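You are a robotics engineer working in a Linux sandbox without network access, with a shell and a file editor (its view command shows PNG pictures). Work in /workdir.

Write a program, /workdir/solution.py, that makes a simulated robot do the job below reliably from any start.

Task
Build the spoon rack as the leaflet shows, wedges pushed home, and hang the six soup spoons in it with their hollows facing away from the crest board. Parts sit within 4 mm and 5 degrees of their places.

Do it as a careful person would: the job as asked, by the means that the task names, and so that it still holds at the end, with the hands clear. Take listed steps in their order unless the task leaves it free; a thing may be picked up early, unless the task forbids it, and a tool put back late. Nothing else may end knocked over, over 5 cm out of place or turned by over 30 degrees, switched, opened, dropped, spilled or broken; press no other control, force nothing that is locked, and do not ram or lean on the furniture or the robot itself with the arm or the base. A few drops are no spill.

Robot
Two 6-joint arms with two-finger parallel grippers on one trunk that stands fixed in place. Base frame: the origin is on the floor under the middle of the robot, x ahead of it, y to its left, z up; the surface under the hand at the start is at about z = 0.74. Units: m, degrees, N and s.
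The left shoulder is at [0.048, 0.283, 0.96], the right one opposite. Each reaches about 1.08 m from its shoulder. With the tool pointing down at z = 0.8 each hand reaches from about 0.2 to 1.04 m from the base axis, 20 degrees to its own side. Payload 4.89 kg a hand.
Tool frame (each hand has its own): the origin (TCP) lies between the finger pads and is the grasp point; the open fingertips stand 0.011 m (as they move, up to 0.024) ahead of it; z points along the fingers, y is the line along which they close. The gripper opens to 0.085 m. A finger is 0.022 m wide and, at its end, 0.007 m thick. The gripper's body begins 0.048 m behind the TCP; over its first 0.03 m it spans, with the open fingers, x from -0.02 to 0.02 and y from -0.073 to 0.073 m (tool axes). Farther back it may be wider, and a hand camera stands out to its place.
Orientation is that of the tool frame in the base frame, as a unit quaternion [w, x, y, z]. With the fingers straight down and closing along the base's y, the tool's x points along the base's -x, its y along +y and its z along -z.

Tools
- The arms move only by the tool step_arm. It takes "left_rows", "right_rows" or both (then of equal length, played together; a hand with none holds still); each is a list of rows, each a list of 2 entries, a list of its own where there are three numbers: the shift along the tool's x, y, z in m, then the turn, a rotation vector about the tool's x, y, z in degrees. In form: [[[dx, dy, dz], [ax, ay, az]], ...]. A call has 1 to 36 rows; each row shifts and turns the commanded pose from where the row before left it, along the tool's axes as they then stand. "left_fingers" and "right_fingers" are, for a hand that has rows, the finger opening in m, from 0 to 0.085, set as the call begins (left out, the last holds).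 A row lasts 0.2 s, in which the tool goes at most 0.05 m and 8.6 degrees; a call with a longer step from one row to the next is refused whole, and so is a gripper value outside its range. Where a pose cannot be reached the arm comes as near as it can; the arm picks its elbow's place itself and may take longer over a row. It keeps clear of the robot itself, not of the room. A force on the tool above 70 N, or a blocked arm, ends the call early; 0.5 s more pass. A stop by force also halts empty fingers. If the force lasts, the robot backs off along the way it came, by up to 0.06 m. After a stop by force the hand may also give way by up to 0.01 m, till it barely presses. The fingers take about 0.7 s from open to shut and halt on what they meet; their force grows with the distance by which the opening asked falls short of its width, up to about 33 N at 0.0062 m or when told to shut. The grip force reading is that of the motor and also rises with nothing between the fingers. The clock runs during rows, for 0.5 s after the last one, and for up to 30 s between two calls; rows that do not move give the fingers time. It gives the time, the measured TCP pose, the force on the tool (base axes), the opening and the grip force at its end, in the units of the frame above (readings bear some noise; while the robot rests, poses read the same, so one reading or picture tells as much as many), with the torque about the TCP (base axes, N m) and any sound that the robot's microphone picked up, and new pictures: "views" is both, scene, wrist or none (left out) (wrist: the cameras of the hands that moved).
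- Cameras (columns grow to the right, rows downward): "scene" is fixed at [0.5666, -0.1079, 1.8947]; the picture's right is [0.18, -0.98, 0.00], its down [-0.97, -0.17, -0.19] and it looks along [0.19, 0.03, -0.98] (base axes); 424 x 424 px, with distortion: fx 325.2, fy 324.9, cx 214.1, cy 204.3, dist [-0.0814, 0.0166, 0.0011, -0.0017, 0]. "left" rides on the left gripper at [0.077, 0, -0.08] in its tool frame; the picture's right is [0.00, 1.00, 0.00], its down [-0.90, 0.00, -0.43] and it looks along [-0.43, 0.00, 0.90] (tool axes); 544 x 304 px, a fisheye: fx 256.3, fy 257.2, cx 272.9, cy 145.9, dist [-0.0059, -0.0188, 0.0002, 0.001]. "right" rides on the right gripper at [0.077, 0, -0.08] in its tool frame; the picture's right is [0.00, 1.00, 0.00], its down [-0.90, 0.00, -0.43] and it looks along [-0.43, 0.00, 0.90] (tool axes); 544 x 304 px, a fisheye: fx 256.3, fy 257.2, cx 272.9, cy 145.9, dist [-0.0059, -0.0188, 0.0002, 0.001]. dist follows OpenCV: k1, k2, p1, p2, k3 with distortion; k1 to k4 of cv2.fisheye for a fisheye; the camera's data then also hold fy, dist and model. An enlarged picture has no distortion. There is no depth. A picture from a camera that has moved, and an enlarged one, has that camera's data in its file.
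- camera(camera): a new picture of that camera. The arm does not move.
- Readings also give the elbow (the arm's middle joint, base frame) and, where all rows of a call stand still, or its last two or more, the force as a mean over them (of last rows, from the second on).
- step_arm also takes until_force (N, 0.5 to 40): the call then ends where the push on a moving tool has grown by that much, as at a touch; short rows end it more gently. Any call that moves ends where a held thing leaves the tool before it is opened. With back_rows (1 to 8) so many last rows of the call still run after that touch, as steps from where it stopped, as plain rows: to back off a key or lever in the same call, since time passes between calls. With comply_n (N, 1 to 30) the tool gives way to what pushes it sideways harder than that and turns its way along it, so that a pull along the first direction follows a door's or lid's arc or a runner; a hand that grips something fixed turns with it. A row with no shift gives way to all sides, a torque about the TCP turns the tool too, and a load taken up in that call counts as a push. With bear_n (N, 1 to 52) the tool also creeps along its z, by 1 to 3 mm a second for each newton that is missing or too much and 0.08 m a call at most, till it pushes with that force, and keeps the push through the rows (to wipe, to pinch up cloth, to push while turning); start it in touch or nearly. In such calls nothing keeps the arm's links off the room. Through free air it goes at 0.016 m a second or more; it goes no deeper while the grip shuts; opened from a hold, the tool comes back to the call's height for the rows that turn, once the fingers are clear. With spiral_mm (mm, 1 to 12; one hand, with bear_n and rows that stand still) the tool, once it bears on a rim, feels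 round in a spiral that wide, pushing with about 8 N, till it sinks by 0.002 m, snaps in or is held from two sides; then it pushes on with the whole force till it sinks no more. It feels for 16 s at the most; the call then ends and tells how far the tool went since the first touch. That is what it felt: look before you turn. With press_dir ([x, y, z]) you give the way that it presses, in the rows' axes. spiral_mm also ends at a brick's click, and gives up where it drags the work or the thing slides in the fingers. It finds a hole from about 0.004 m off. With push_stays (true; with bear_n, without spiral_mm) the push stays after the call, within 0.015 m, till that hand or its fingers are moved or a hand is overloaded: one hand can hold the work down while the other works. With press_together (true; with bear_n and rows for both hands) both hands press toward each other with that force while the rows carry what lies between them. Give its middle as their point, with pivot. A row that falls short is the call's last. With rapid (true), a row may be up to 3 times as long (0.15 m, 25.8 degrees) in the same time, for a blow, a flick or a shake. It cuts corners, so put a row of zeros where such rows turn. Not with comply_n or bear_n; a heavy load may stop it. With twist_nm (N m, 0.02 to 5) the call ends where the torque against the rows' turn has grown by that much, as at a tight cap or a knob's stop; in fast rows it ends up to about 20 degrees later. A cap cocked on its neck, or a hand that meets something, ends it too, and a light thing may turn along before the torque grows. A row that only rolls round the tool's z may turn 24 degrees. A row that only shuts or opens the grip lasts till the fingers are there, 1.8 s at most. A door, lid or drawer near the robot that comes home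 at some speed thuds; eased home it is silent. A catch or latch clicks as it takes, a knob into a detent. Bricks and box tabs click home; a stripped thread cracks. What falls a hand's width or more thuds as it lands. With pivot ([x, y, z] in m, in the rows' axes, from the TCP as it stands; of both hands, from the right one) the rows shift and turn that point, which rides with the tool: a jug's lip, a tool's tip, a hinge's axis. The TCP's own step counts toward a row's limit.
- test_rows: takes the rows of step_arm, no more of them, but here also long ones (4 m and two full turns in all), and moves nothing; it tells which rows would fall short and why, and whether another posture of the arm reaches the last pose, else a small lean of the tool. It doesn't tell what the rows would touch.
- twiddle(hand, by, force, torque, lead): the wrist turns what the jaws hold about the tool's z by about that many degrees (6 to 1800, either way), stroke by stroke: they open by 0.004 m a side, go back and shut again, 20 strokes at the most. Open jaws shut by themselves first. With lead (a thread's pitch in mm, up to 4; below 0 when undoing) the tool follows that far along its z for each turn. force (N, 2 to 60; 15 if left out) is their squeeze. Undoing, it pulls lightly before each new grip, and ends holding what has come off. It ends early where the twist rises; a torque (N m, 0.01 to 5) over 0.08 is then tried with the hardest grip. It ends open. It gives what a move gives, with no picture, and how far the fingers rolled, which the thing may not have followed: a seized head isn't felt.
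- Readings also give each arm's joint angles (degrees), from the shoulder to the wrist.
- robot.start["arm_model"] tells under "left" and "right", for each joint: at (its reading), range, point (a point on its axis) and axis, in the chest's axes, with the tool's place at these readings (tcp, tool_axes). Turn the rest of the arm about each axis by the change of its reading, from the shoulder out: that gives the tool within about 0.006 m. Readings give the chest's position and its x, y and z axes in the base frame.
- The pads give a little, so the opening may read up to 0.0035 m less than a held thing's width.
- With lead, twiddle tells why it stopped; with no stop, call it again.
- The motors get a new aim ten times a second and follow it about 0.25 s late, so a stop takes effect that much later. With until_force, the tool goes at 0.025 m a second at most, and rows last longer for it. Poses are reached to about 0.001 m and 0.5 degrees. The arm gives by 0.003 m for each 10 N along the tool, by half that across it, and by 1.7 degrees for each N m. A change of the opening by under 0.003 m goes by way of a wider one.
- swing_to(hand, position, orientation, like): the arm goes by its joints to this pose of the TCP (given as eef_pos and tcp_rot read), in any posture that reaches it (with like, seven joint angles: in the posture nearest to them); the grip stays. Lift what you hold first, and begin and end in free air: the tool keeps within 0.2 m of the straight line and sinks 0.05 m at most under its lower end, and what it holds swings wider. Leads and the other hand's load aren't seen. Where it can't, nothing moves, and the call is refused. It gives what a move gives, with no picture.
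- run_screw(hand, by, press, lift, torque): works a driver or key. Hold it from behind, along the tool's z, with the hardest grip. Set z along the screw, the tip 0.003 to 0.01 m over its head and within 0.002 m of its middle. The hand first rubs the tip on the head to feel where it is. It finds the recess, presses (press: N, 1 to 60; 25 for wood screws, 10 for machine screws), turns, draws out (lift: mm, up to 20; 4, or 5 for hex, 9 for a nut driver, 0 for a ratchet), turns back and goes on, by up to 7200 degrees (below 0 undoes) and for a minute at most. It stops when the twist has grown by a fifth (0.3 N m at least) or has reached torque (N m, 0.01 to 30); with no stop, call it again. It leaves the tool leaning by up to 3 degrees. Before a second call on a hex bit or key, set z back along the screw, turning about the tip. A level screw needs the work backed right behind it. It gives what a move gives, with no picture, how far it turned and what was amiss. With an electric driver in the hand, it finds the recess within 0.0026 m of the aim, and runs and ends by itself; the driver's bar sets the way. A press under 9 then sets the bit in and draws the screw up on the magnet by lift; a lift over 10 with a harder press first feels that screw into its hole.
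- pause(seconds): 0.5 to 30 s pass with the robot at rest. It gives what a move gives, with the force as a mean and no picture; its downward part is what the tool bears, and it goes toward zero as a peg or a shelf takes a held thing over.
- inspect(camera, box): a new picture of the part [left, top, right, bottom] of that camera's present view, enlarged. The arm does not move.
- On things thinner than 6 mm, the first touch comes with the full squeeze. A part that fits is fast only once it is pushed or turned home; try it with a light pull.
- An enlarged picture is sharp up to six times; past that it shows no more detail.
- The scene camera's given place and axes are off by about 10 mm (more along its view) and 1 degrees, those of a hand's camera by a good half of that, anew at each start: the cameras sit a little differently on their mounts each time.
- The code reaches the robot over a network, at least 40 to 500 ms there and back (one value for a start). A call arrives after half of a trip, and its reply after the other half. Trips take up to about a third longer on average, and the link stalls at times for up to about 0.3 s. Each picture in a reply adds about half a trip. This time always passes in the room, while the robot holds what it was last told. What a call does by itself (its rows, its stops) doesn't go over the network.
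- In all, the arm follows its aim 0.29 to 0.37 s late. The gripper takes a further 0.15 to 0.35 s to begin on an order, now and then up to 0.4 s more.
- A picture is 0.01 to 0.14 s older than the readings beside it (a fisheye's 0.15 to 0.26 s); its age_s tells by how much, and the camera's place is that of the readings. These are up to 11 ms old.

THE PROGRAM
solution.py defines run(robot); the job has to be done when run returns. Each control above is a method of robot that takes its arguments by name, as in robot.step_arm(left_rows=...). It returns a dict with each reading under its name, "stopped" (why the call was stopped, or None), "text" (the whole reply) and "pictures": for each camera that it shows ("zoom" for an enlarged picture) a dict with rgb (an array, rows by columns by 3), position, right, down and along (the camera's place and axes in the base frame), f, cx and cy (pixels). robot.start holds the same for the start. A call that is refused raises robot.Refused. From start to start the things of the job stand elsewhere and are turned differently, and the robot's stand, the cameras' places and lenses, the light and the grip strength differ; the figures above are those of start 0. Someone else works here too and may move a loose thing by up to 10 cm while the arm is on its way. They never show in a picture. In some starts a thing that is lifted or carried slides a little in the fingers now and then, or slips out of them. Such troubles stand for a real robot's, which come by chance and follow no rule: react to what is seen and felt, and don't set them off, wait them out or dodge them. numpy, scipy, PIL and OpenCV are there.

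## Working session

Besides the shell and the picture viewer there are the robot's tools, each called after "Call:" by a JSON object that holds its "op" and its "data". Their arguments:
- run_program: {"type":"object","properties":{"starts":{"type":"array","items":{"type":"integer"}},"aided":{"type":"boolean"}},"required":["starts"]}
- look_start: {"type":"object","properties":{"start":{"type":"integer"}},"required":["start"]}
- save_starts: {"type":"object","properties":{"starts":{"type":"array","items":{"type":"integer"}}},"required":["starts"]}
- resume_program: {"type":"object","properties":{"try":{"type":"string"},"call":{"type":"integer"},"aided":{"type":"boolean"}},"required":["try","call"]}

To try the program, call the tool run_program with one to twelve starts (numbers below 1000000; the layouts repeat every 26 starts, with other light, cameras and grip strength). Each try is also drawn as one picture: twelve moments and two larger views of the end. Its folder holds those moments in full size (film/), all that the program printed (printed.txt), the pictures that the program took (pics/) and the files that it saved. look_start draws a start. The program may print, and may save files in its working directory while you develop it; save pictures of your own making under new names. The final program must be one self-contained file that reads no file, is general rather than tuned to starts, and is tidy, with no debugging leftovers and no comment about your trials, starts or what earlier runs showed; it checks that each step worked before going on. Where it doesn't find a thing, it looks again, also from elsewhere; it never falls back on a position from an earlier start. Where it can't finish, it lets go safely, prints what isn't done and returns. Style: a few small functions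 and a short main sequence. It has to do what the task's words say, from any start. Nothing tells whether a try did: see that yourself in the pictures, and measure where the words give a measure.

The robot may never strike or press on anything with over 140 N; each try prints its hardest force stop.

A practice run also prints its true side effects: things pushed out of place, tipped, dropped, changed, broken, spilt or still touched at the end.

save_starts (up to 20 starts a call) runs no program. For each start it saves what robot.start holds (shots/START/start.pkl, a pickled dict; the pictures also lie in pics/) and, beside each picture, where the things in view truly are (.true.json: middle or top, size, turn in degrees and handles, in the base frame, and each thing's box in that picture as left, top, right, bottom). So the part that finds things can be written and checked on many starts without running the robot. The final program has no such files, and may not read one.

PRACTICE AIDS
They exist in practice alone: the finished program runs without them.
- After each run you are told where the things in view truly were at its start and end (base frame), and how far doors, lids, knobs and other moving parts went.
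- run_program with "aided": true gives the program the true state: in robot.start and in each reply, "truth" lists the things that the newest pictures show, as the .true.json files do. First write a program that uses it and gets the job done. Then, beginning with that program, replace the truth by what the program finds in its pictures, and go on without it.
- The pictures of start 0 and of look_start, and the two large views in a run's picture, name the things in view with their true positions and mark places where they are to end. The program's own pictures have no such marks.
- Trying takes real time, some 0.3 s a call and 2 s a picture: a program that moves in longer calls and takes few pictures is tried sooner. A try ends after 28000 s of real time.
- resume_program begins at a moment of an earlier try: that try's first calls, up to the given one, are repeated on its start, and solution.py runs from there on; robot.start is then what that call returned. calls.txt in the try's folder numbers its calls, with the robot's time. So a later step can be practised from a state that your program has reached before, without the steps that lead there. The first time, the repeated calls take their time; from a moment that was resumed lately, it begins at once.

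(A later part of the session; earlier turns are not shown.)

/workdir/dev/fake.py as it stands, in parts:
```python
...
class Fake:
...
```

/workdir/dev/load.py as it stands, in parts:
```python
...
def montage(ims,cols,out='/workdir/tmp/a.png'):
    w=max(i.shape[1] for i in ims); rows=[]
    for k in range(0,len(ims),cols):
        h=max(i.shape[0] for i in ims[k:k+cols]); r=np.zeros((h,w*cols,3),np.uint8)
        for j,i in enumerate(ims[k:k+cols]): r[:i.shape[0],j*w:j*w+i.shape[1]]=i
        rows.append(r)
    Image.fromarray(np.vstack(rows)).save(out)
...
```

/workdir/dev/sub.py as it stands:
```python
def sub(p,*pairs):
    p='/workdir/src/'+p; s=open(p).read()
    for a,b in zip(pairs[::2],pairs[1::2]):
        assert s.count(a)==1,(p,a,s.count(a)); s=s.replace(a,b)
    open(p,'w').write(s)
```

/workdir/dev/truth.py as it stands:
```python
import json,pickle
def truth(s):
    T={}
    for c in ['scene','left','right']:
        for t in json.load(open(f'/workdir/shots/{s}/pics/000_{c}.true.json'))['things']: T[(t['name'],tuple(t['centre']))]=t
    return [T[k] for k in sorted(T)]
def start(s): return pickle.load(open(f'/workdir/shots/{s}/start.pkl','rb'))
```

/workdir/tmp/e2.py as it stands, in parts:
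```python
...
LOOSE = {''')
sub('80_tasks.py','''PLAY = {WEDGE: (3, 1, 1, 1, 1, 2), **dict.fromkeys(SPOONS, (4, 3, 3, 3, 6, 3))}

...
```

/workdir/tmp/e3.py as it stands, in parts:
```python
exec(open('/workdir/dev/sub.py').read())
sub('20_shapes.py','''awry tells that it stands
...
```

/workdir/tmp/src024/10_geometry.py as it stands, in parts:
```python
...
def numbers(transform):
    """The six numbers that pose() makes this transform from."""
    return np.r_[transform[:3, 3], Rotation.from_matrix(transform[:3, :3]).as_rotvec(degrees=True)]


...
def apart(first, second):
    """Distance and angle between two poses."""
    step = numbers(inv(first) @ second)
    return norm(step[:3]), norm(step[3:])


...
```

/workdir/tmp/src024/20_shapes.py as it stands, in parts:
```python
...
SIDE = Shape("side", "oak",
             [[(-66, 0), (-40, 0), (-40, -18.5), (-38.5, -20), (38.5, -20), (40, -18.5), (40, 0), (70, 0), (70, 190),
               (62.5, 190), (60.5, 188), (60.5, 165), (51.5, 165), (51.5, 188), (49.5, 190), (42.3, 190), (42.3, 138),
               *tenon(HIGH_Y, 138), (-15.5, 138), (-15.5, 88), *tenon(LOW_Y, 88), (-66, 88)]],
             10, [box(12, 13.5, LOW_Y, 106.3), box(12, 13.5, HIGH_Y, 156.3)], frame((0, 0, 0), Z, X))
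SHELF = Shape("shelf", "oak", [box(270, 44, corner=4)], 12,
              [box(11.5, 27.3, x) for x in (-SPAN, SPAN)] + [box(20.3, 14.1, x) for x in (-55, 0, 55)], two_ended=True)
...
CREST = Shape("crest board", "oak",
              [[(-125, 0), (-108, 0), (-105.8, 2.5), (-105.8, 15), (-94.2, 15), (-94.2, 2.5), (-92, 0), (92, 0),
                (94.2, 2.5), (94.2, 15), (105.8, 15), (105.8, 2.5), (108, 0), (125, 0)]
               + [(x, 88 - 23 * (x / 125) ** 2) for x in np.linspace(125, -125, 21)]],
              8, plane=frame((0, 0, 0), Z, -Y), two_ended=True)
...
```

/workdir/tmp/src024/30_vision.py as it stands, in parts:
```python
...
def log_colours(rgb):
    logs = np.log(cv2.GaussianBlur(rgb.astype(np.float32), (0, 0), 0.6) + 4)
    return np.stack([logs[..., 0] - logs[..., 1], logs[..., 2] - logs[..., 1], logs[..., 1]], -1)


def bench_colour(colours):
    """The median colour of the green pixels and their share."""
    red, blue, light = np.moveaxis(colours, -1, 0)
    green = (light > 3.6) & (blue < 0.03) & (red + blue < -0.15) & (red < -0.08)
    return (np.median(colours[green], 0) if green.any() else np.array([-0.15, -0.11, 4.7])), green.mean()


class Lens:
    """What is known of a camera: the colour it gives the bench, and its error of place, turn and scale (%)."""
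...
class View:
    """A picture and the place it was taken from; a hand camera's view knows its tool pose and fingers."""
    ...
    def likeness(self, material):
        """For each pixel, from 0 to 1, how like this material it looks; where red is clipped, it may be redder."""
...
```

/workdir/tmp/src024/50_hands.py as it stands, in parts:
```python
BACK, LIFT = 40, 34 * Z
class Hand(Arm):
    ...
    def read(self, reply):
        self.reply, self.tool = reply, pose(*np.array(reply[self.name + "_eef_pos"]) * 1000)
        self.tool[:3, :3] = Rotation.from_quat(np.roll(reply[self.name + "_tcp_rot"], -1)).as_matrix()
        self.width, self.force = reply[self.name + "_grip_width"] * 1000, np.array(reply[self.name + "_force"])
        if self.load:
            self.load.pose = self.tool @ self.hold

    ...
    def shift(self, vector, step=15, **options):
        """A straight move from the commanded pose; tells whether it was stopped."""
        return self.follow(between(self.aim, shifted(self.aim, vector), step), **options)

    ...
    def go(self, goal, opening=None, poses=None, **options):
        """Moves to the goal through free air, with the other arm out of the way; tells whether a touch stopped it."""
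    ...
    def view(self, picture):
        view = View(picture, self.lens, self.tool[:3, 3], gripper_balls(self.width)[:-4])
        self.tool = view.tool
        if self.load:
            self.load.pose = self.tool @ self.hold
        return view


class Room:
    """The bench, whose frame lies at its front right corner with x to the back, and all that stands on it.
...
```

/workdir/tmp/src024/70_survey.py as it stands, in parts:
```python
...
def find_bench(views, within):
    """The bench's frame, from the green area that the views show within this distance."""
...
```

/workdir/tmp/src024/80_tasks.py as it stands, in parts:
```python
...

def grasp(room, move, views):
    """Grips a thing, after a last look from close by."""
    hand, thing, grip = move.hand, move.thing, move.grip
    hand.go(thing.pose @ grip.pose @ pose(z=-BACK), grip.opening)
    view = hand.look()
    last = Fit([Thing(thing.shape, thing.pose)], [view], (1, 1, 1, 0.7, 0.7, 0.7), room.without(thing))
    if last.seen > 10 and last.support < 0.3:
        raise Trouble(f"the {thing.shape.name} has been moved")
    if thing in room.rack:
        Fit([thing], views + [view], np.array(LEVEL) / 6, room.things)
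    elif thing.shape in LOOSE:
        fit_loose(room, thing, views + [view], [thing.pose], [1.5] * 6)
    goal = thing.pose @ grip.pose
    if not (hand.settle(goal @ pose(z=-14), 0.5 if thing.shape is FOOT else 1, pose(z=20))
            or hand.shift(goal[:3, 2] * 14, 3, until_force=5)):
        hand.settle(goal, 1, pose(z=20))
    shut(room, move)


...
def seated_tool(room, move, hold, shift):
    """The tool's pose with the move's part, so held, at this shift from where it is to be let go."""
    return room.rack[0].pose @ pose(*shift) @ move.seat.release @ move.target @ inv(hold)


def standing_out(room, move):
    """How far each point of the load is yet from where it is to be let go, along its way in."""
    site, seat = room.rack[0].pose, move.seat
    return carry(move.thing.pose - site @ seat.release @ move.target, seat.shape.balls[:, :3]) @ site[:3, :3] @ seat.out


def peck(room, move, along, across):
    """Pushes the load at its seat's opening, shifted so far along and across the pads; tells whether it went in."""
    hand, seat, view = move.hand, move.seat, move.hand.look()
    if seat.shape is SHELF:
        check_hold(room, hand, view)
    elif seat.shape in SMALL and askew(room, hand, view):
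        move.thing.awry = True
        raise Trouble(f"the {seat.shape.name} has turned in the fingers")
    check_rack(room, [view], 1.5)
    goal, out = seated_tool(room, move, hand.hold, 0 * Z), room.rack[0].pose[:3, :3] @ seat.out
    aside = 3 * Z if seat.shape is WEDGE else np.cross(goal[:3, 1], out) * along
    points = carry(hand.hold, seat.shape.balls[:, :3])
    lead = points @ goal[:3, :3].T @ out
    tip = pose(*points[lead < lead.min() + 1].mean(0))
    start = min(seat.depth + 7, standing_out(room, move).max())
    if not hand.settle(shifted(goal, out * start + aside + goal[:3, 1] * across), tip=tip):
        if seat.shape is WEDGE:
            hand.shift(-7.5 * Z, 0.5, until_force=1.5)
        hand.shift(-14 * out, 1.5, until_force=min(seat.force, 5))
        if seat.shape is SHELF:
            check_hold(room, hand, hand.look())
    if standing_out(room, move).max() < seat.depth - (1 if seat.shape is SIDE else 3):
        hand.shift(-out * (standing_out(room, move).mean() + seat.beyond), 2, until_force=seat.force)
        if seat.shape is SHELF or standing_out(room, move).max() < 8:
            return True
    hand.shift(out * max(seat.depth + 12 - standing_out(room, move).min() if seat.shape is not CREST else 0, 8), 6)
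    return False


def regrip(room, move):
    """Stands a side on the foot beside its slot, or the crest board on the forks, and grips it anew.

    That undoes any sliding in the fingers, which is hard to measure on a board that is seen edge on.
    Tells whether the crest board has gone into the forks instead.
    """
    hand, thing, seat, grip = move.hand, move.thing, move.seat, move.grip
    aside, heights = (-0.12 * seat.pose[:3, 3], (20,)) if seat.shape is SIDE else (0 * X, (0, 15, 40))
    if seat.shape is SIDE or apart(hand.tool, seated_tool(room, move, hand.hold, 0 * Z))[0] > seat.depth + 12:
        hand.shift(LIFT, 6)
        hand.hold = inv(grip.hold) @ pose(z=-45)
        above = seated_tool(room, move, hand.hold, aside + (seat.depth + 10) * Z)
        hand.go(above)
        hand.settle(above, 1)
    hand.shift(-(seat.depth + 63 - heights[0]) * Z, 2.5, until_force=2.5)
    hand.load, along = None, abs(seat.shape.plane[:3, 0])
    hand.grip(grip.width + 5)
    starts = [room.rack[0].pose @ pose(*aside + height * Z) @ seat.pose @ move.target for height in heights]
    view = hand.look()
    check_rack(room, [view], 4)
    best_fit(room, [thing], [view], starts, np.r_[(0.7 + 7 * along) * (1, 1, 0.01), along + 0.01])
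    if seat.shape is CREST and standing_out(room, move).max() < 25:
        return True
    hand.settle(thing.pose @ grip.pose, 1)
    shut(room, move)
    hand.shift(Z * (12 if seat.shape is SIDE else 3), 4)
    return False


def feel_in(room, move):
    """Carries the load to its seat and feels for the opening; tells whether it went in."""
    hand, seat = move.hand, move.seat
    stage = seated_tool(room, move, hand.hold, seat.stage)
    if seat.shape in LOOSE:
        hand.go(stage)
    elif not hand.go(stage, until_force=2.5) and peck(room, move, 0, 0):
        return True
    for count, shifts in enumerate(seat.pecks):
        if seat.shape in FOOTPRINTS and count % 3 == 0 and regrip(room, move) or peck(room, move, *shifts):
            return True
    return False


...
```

```bash
cd /workdir; cat > tmp/e4.py <<'E'
exec(open('/workdir/dev/sub.py').read())
sub('80_tasks.py','''        grasp(room, move, views)
        move.hand.shift(LIFT, 6)
''','''        grasp(room, move, views)
        if not at_seat(room, move):
            move.hand.shift(LIFT, 6)
''','''def standing_out(room, move):''','''def at_seat(room, move):
    """Whether the load is the crest board in or on its forks; lifted from there, it may jam and take the rack along."""
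    hand = move.hand
    return move.thing.shape is CREST and apart(hand.tool, seated_tool(room, move, hand.hold, 0 * Z))[0] < 52


def standing_out(room, move):''',
'''start = min(seat.depth + 7, standing_out(room, move).max())''','''start = min(seat.depth + 7, standing_out(room, move).mean() + 1)''',
'''        if seat.shape is SHELF or standing_out(room, move).max() < 8:''','''        if seat.shape is SHELF or standing_out(room, move).max() < (20 if seat.shape is CREST else 8):''',
'''(0, 15, 40))
    if seat.shape is SIDE or apart(hand.tool, seated_tool(room, move, hand.hold, 0 * Z))[0] > seat.depth + 12:''','''(0, 15, 25, 40))
    if not at_seat(room, move):''',
'''standing_out(room, move).max() < 25:''','''standing_out(room, move).mean() < 20:''',
'''    elif not hand.go(stage, until_force=2.5) and peck''','''    elif (at_seat(room, move) or not hand.go(stage, until_force=2.5)) and peck''')
E
python tmp/e4.py; cat runs/024_start152/log.txt | cut -c1-250; grep -A22 -m1 "grasp foot" runs/024_start150/log.txt | cut -c1-200;  grep -A12 "grasp foot" runs/024_start150/log.txt | tail -28 | cut -c1-200; cat src/40_arms.py
```

```text
     l #1 t3 n9   at [ 482.3  511.6 1117.2] err [-1.1  1.9  0.4] 0.3 F [-0.1  0.2  0. ] w85.1   
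     r #2 t5 n7   at [ 483.5 -508.5 1116.7] err [ 0.1  1.2 -0.1] 0.1 F [-1.   0.4  1. ] w85.1   
     r #3 t8 n4   at [ 453.9 -513.3 1071.6] err [0. 0. 0.] 0.0 F [-0.1  0.6 -0.3] w85.1 stopped in row 4 (right hand): the arm was blocked; the commanded pose  
!! TROUBLE the right arm was stopped: stopped in row 4 (right hand): the arm was blocked; the commanded pose is now the measured one
     r #4 t10 n1   at [ 450.3 -508.6 1066.6] err [0. 0. 0.] 0.0 F [-0.9 -0.4  0.6] w85.1 stopped in row 1 (right hand): the arm was blocked (forearm on somethi  
!! TROUBLE the right arm was stopped: stopped in row 1 (right hand): the arm was blocked (forearm on something outside); the commanded pose is now the measured one
     r #5 t12 n1   at [ 448.4 -507.2 1062.9] err [0. 0. 0.] 0.0 F [1.3 0.5 0.3] w85.1 stopped in row 1 (right hand): the arm was blocked (forearm on somethi  
!! TROUBLE the right arm was stopped: stopped in row 1 (right hand): the arm was blocked (forearm on something outside); the commanded pose is now the measured one
     r #6 t14 n1   at [ 447.3 -505.6 1061.1] err [0. 0. 0.] 0.0 F [-0.7  0.5 -0.1] w85.1 stopped in row 1 (right hand): the arm was blocked (forearm on somethi  
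!! TROUBLE the right arm was stopped: stopped in row 1 (right hand): the arm was blocked (forearm on something outside); the commanded pose is now the measured one
 - finish  #6 cpu3
     r #7 t15 n4   at [ 484.2 -509.7 1118.4] err [ 0.8 -0.   1.6] 0.1 F [-0.3  0.3 -0.9] w85.1   
     l #8 t16 n1   at [ 482.9  510.4 1117.4] err [-0.5  0.7  0.6] 0.2 F [-0.2 -0.2  0.4] w85.1   
end cpu3
 - grasp foot right w20 at[115   1  -3] lean16 tw0 bank0 cam[ 0. -1.] cost 0.1 to [883.6 -21.1 -85.5] #58 cpu36
     r #59 t174 n21 open 24.5  at [ 892.2 -156.   819.6] err [ 0.2  0.2 -0.8] 0.2 F [ 1.1 -0.1 -0.5] w24.8   
   fit foot [24] sup 0.62 seen 458 [-0.5 -1.5 -0.1  0.1 -0.1 -0.1] TRUE-belief [ -0.1 -30.6   0.1] yaw -0.4 tilt 0/0 
   fit foot [22, 23, 24] sup 0.72 seen 1108 [-0.1 -1.  -0.   0.   0.  -0.4] TRUE-belief [ -0.5 -30.2   0. ] yaw -0.1 tilt 0/0 
     r #61 t178 n7  {'until_force': 5} at [ 897.3 -156.2  796.2] err [ 0.2 -0.2  0.5] 0.4 F [-0.7 -0.2 -0.7] w24.8   
     r #62 t179 n1  {'until_force': 5} at [ 897.2 -155.6  794.9] err [ 0.1  0.3 -0.3] 0.2 F [0.  0.9 0.9] w24.8   
     r #63 t180 n1  {'until_force': 5} at [ 897.2 -155.6  795. ] err [ 0.   0.5 -0.4] 0.3 F [ 0.1  0.9 -0.1] w24.8   
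     r #64 t181 n1  {'until_force': 5} at [ 896.9 -156.3  795.9] err [-0.4 -0.   0.3] 0.2 F [ 0.4  0.5 -0.5] w24.8   
     r #65 t182 n1  {'until_force': 5} at [ 897.2 -155.3  796.2] err [-0.3  0.8  0.9] 0.2 F [0.7 0.3 0.6] w24.8   
     r #66 t183 n1  {'until_force': 5} at [ 898.  -155.8  796.1] err [0.4 0.7 1.3] 0.3 F [-0.4  0.8 -0.4] w24.8   
     r #67 t184 n5  {'until_force': 5} at [ 900.4 -156.1  787.8] err [0.7 0.4 0.2] 0.3 F [ 0.8 -0.3  0.4] w24.8 stopped in row 5 (right hand): the force on the tool changed by as muc  
     r #68 t185 n1 open 24.5  at [ 900.2 -156.   787.8] err [0.5 0.5 0.2] 0.3 F [-0.8  0.6 -0.3] w24.8   
     r #69 t187 n4   at [ 889.  -156.6  826.2] err [ 0.4 -0.   0.1] 0.4 F [-0.5  0.5 -0.5] w24.8   
!! TROUBLE the fingers did not get hold of the foot
== review  #69 cpu36
     r #70 t190 n8   at [ 849.5 -398.2 1049.6] err [-0.7 -0.3 -3.2] 0.0 F [-0.9 -0.1 -0.3] w24.8   
     r #72 t192 n3   at [ 846.1 -296.6 1055.7] err [ 0.2  1.6 -1.6] 0.3 F [-0.3  0.4 -0.5] w24.8   
     r #74 t195 n4   at [ 836.5 -188.5 1059.4] err [ 1.6 -0.3  2.1] 0.1 F [ 0.6 -0.1  0.6] w24.8   
     r #76 t197 n4   at [ 862.5  -71.6 1058.7] err [-1.5  1.7  1.4] 0.3 F [-0.9  0.1  0.3] w24.8   
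     r #78 t200 n4   at [ 836.6   71.  1052.3] err [-1.3  0.8 -0.5] 0.1 F [0.4 0.6 0. ] w24.8   
     r #80 t204 n8   at [ 800.   226.5 1042.3] err [ 0.5 -0.5  3.4] 0.2 F [-1.3  0.5 -0.1] w24.8   
     r #82 t206 n3   at [ 786.4  271.  1000.5] err [ 0.7 -3.3  1.7] 0.4 F [-0.7  0.3 -0.6] w24.8   
     r #84 t212 n20   at [ 664.  -470.7  996.1] err [-1.5  1.3 -2.4] 0.4 F [ 0.4  0.4 -0.1] w24.8   
--
 - grasp foot right w20 at[115   1  -3] lean16 tw0 bank0 cam[ 0. -1.] cost 0.1 to [882.1 -20.9 -85.6] #123 cpu74
     r #124 t332 n19 open 24.5  at [ 892.  -157.2  821.1] err [ 1.8 -0.8  0.7] 0.3 F [-0.2  0.1 -0.2] w24.8   
   fit foot [46] sup 0.62 seen 460 [-0.5  0.3 -0.3  0.  -0.  -0. ] TRUE-belief [ -0.1 -30.4   0.3] yaw -0.5 tilt 0/0 
   fit foot [44, 45, 46] sup 0.54 seen 1151 [-0.2  0.1 -0.  -0.   0.   0. ] TRUE-belief [  0.1 -30.1   0. ] yaw -0.5 tilt 0/0 
     r #126 t336 n7  {'until_force': 5} at [ 897.3 -156.   794.8] err [ 0.5 -0.1 -0.2] 0.2 F [ 0.6  0.6 -0.4] w24.8   
     r #127 t336 n1  {'until_force': 5} at [ 897.2 -156.1  794.6] err [ 0.3 -0.1 -0.8] 0.3 F [-0.6 -0.6 -0.7] w24.8   
     r #128 t338 n1  {'until_force': 5} at [ 897.4 -156.2  795.5] err [ 0.3 -0.2 -0.3] 0.4 F [ 0.6 -0.5  0.2] w24.8   
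     r #129 t338 n1  {'until_force': 5} at [ 897.2 -156.3  795.3] err [ 0.  -0.3 -0.4] 0.5 F [ 0.7 -0.7 -0.2] w24.8   
     r #130 t339 n1  {'until_force': 5} at [ 897.7 -155.5  796. ] err [0.4 0.4 0.2] 0.3 F [0.5 0.3 0.5] w24.8   
     r #131 t340 n1  {'until_force': 5} at [ 897.7 -155.7  796.1] err [0.5 0.6 0.7] 0.3 F [-0.1 -0.7  0.8] w24.8   
     r #132 t342 n5  {'until_force': 5} at [ 899.7 -155.8  787.9] err [0.3 0.5 0.1] 0.3 F [-0.4 -0.7  1.2] w24.8 stopped in row 5 (right hand): the force on the tool changed by as muc  
     r #133 t343 n1 open 24.5  at [ 899.6 -155.6  787.9] err [0.2 0.7 0.1] 0.3 F [0.8 0.3 0.9] w24.8   
     r #134 t345 n4   at [ 888.2 -156.4  827.8] err [-0.3 -0.1  1.6] 0.2 F [-0.2  0.7  0.6] w24.8   
--
 - grasp foot right w20 at[115   1  -3] lean16 tw0 bank0 cam[ 0. -1.] cost 0.1 to [881.9 -21.1 -85.6] #154 cpu92
     r #155 t405 n19 open 24.5  at [ 891.8 -157.3  820.8] err [ 1.6 -0.9  0.4] 0.1 F [-0.4  0.5  0.3] w24.8   
   fit foot [56] sup 0.59 seen 461 [-0.3  0.4 -0.2  0.1  0.2 -0.1] TRUE-belief [ -0.1 -30.3   0.2] yaw -0.4 tilt 0/0 
   fit foot [54, 55, 56] sup 0.53 seen 1150 [-0.2  0.1  0.  -0.   0.  -0.1] TRUE-belief [  0.1 -30.1   0. ] yaw -0.5 tilt 0/0 
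     r #157 t408 n7  {'until_force': 5} at [ 895.8 -155.1  794.8] err [-0.9  0.5 -0.5] 0.1 F [-0.3  0.8  0.1] w24.8   
     r #158 t409 n1  {'until_force': 5} at [ 896.5 -155.4  794.6] err [-1.3  0.9 -1.1] 0.2 F [-0.9  0.2 -0.4] w24.8   
     r #159 t410 n1  {'until_force': 5} at [ 896.5 -155.3  794.5] err [-1.9  1.4 -1.7] 0.3 F [ 0.2 -0.8  0.1] w24.8   
     r #160 t411 n1  {'until_force': 5} at [ 898.2 -157.   794.6] err [-0.7  0.2 -2.1] 0.3 F [ 0.1 -1.4  0.5] w24.8   
     r #161 t412 n1  {'until_force': 5} at [ 898.1 -156.8  796. ] err [-0.4 -0.1 -1.1] 0.4 F [0.9 0.  0.6] w24.8   
     r #162 t413 n1  {'until_force': 5} at [ 897.3 -155.7  795.9] err [-0.7  0.5 -0.9] 0.2 F [ 0.  -0.2 -0.3] w24.8   
     r #163 t415 n5  {'until_force': 5} at [ 900.3 -155.4  787.7] err [-0.3  0.8 -0.1] 0.3 F [ 1.9 -0.1  0.6] w24.8 stopped in row 5 (right hand): the force on the tool changed by as muc  
     r #164 t416 n1 open 24.5  at [ 900.2 -155.3  787.7] err [-0.4  0.9 -0.1] 0.2 F [0.6 0.2 0.4] w24.8   
     r #165 t417 n4   at [ 887.7 -154.9  826.4] err [-1.7  1.4  0.2] 0.2 F [-0.2  1.   0. ] w24.8   
# ---------------------------------------------------------------- the arms

SHOULDER, UPPER, FORE, OFFSET, WRIST, FLANGE = np.array([60, -420, 960]), 425, 392, 134, 100, 242
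LIMITS = np.array([(-165, 165), (-90, 107), (8, 158), (-60, 268), (18, 162), (-172, 172)])
RAISE = np.array([0, 1, 0, 1, 0, 0])


def fingertip(opening):
    """How far the fingertips stand ahead of the tool's origin."""
    return np.sqrt(57 ** 2 - (opening / 2 - 5) ** 2) - 33


def gripper_balls(opening):
    """Balls (x, y, z, radius) in the tool's frame that fill the fingers and their links, then the rest."""
    half, tip, swing = opening / 2, fingertip(opening), opening / 85
    knuckle, elbow = np.array([half + 25, tip - 51]), np.array([55 + 7 * swing, -64 - 23 * swing])
    finger = [(x, half + y, tip, 0) for x in (-11, 11) for y in (0, 7)]
    finger += [(x, half + 3.5, tip - 3.5, 3.5) for x in (-7.5, 0, 7.5)]
    finger += [(x, half + 6.8, tip - z, 6.8) for x in (-5, 5) for z in (12, 21, 30)]
    finger += [(x, half + 9, tip - 44, 9) for x in (-11, 0, 11)] + [(x, *knuckle, 9) for x in (-6, 6)]
    finger += [(0, *(knuckle + (elbow - knuckle) * t), 14) for t in (0.5, 1)] + [(0, 22, -69, 22)]
    body = [(0, 0, -69, 22), (0, 0, -112, 44), (0, 0, -150, 45), (0, 0, -195, 50),
            (-42, 0, -94, 20), (-42, 0, -112, 20), (81, 0, -99, 25), (56, 0, -112, 16)]
    return np.array(finger + [(x, -y, z, r) for x, y, z, r in finger] + body, float)


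def placed(poses, balls):
    """The balls carried by each of the poses."""
    points = balls[..., :3] @ np.swapaxes(poses[..., :3, :3], -1, -2) + poses[..., None, :3, 3]
    return np.concatenate([points, np.broadcast_to(balls[..., 3:], points.shape[:-1] + (1,))], -1)


def folded(tools, links):
    """Whether the gripper's knuckles or camera come too near the arm's own forearm and wrist."""
    bulges = placed(tools, np.array([(0, 62, -87, 14), (0, -62, -87, 14), (-42, 0, -94, 20), (81, 0, -99, 25)]))
    bulges, links = bulges[..., None, :], links[..., None, 5:15, :]
    return (norm((bulges - links)[..., :3], axis=-1) - (bulges + links)[..., 3]).min((-2, -1)) < 22


class Arm:
    """Kinematics of an arm in its usual posture; the left one mirrors the right. All methods take batches."""

    def __init__(self, name):
        self.name, self.mirror = name, np.diag([1, 1 if name == "right" else -1, 1, 1])

    def joints(self, tools):
        """Joint angles for tool poses; out of reach, the elbow's angle is negative."""
        x, _, z, origin = np.moveaxis((self.mirror @ tools @ self.mirror)[..., :3, :], -1, 0)
        wrist = origin - FLANGE * z - SHOULDER
        away = np.maximum(norm(wrist[..., :2], axis=-1), OFFSET)
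        pan = np.arctan2(wrist[..., 1], wrist[..., 0]) - np.arcsin(OFFSET / away)
        ahead = np.stack([np.cos(pan), np.sin(pan), 0 * pan], -1)
        pitch = np.arctan2(-(z * ahead).sum(-1), -z[..., 2])
        link = ahead * np.cos(pitch)[..., None] - Z * np.sin(pitch)[..., None]
        out, up = ((wrist - WRIST * link) * ahead).sum(-1), (wrist - WRIST * link)[..., 2]
        bend = (out ** 2 + up ** 2 - UPPER ** 2 - FORE ** 2) / (2 * UPPER * FORE)
        elbow = np.arccos(np.clip(bend, -1, 1)) - np.maximum(bend - 1, 0)
        lift = np.arctan2(out, up) - np.arctan2(FORE * np.sin(elbow), UPPER + FORE * np.cos(elbow))
        lean = np.arccos(np.clip((z * np.cross(Z, ahead)).sum(-1), -1, 1))
        spin = np.arctan2((x * np.cross(link, z)).sum(-1), -(x * link).sum(-1))
        return np.degrees(np.stack([pan, lift, elbow, lift + elbow - pitch, lean, spin], -1))

    @staticmethod
    def slack(joints):
        """By how many degrees the joints stay within their limits."""
        return np.minimum(joints - LIMITS[:, 0], LIMITS[:, 1] - joints).min(-1)

    def chain(self, joints):
        """The tool poses at these joint angles, and balls that fill the arm."""
        pan, lift, elbow, wrist, lean, spin = np.moveaxis(np.radians(joints), -1, 0)[..., None]
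        ahead, side = X * np.cos(pan) + Y * np.sin(pan), Y * np.cos(pan) - X * np.sin(pan)
        upper, fore, link = (ahead * np.sin(a) + Z * np.cos(a)
                             for a in (lift, lift + elbow, lift + elbow - wrist + np.pi / 2))
        z = np.cross(link, side) * -np.sin(lean) + side * np.cos(lean)
        x = np.cross(link, z) * np.sin(spin) - link * np.cos(spin)
        middle = SHOULDER + UPPER * upper
        end = middle + FORE * fore
        head = end + OFFSET * side + WRIST * link
        tools = np.zeros(x.shape[:-1] + (4, 4)) + np.eye(4)
        tools[..., :3, :] = np.stack([x, np.cross(z, x), z, head + FLANGE * z], -1)
        balls = [(SHOULDER + UPPER * t * upper + 138 * side, 66) for t in (0.3, 0.55, 0.8, 1)]
        balls += [(middle + 20 * side, 62)]
        balls += [(middle + FORE * t * fore + 7 * side, 46) for t in (0.15, 0.3, 0.45, 0.6, 0.75, 0.88)]
        balls += [(end + s * side, 46) for s in (-15, 22, 60, 98)] + [(head - s * link, 46) for s in (0, 40, 80, 120)]
        balls += [(head + s * z, 46) for s in (-26, 22)]
        balls = np.stack([np.concatenate([point, 0 * pan + radius], -1) for point, radius in balls], -2)
        return self.mirror @ tools @ self.mirror, balls @ self.mirror
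```

View /workdir/runs/024_start152/film.png

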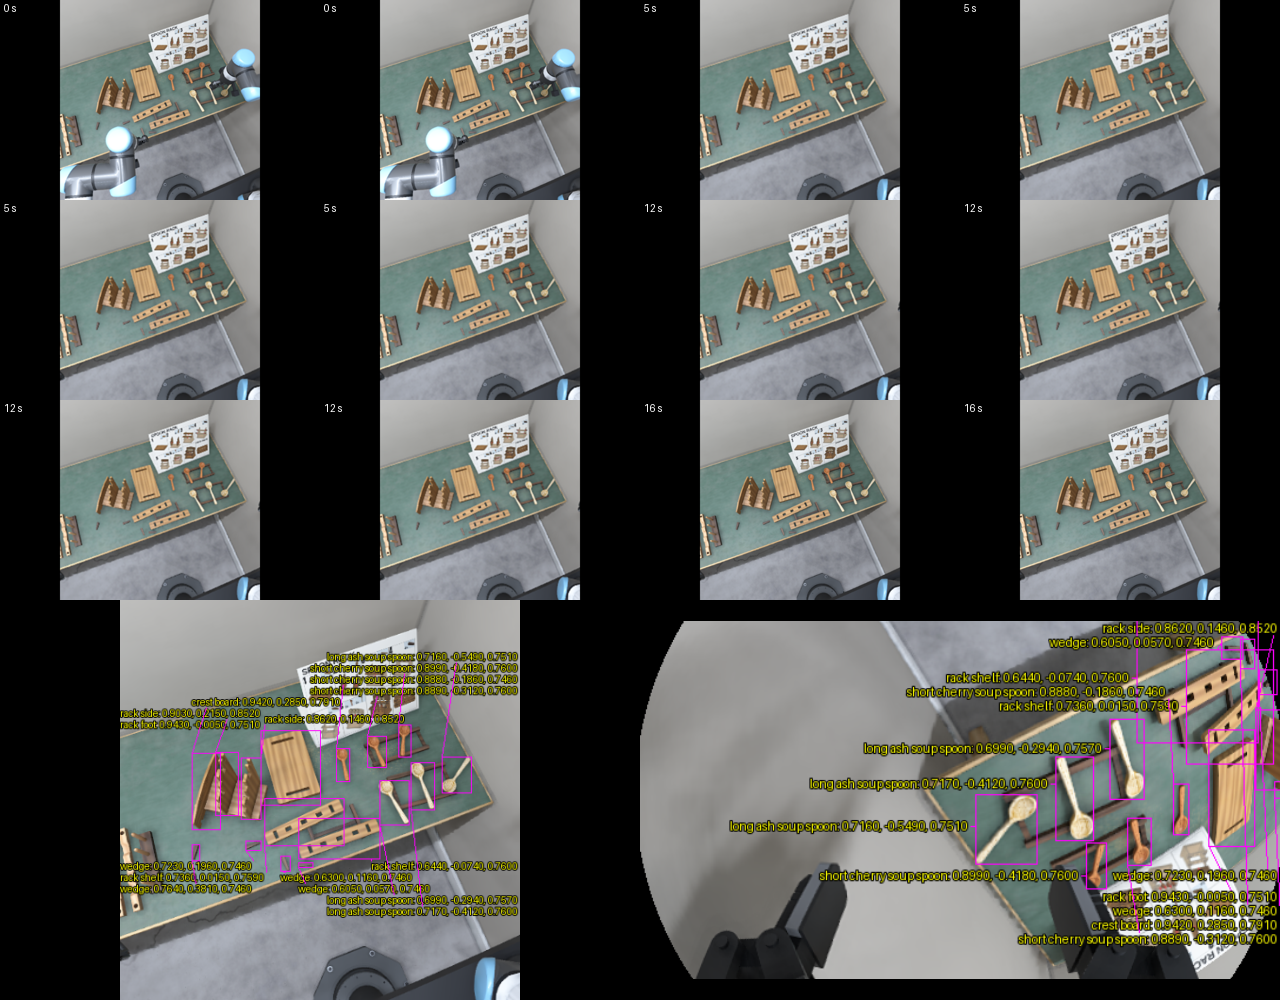

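Call:
{"op": "save_starts", "data": {"starts": [152]}}

```text
shots/152: start.pkl, pics/000_scene.true.json, pics/000_right.true.json, pics/000_left.true.json
```

```bash
cd /workdir; export OMP_NUM_THREADS=1 OPENBLAS_NUM_THREADS=1; ls shots | sort -n | tr '\n' ' '; cat > tmp/u12.py <<'E'
exec(open('/workdir/dev/load.py').read())
room=Room(Fake(152)); P=start(152)['pictures']
views=[View(P["scene"], Lens(P["scene"]))] + [hand.view(P[hand.name]) for hand in room.hands]
print(numbers(find_bench(views,3000)),[v.lens.bench for v in views],[bench_colour(log_colours(v.picture['rgb']))[1] for v in views])
montage([v.picture['rgb'] for v in views]+[np.uint8(np.dstack([v.likeness('bench')*250,(v.likeness('bench')>.6)*250,v.usable*80])) for v in views],3)
E
python tmp/u12.py
```

```text
0 1 2 3 4 5 6 7 8 9 10 11 12 13 14 15 16 17 18 19 20 21 22 23 24 25 152 [ 325.53 -740.03  740.      0.      0.     -0.5 ] [array([-0.25, -0.01,  4.95], dtype=float32), array([-0.16, -0.05,  4.97], dtype=float32), array([-0.17, -0.06,  4.93], dtype=float32)] [np.float64(0.23384656461374154), np.float64(0.2579455301857585), np.float64(0.31228231424148606)]
```

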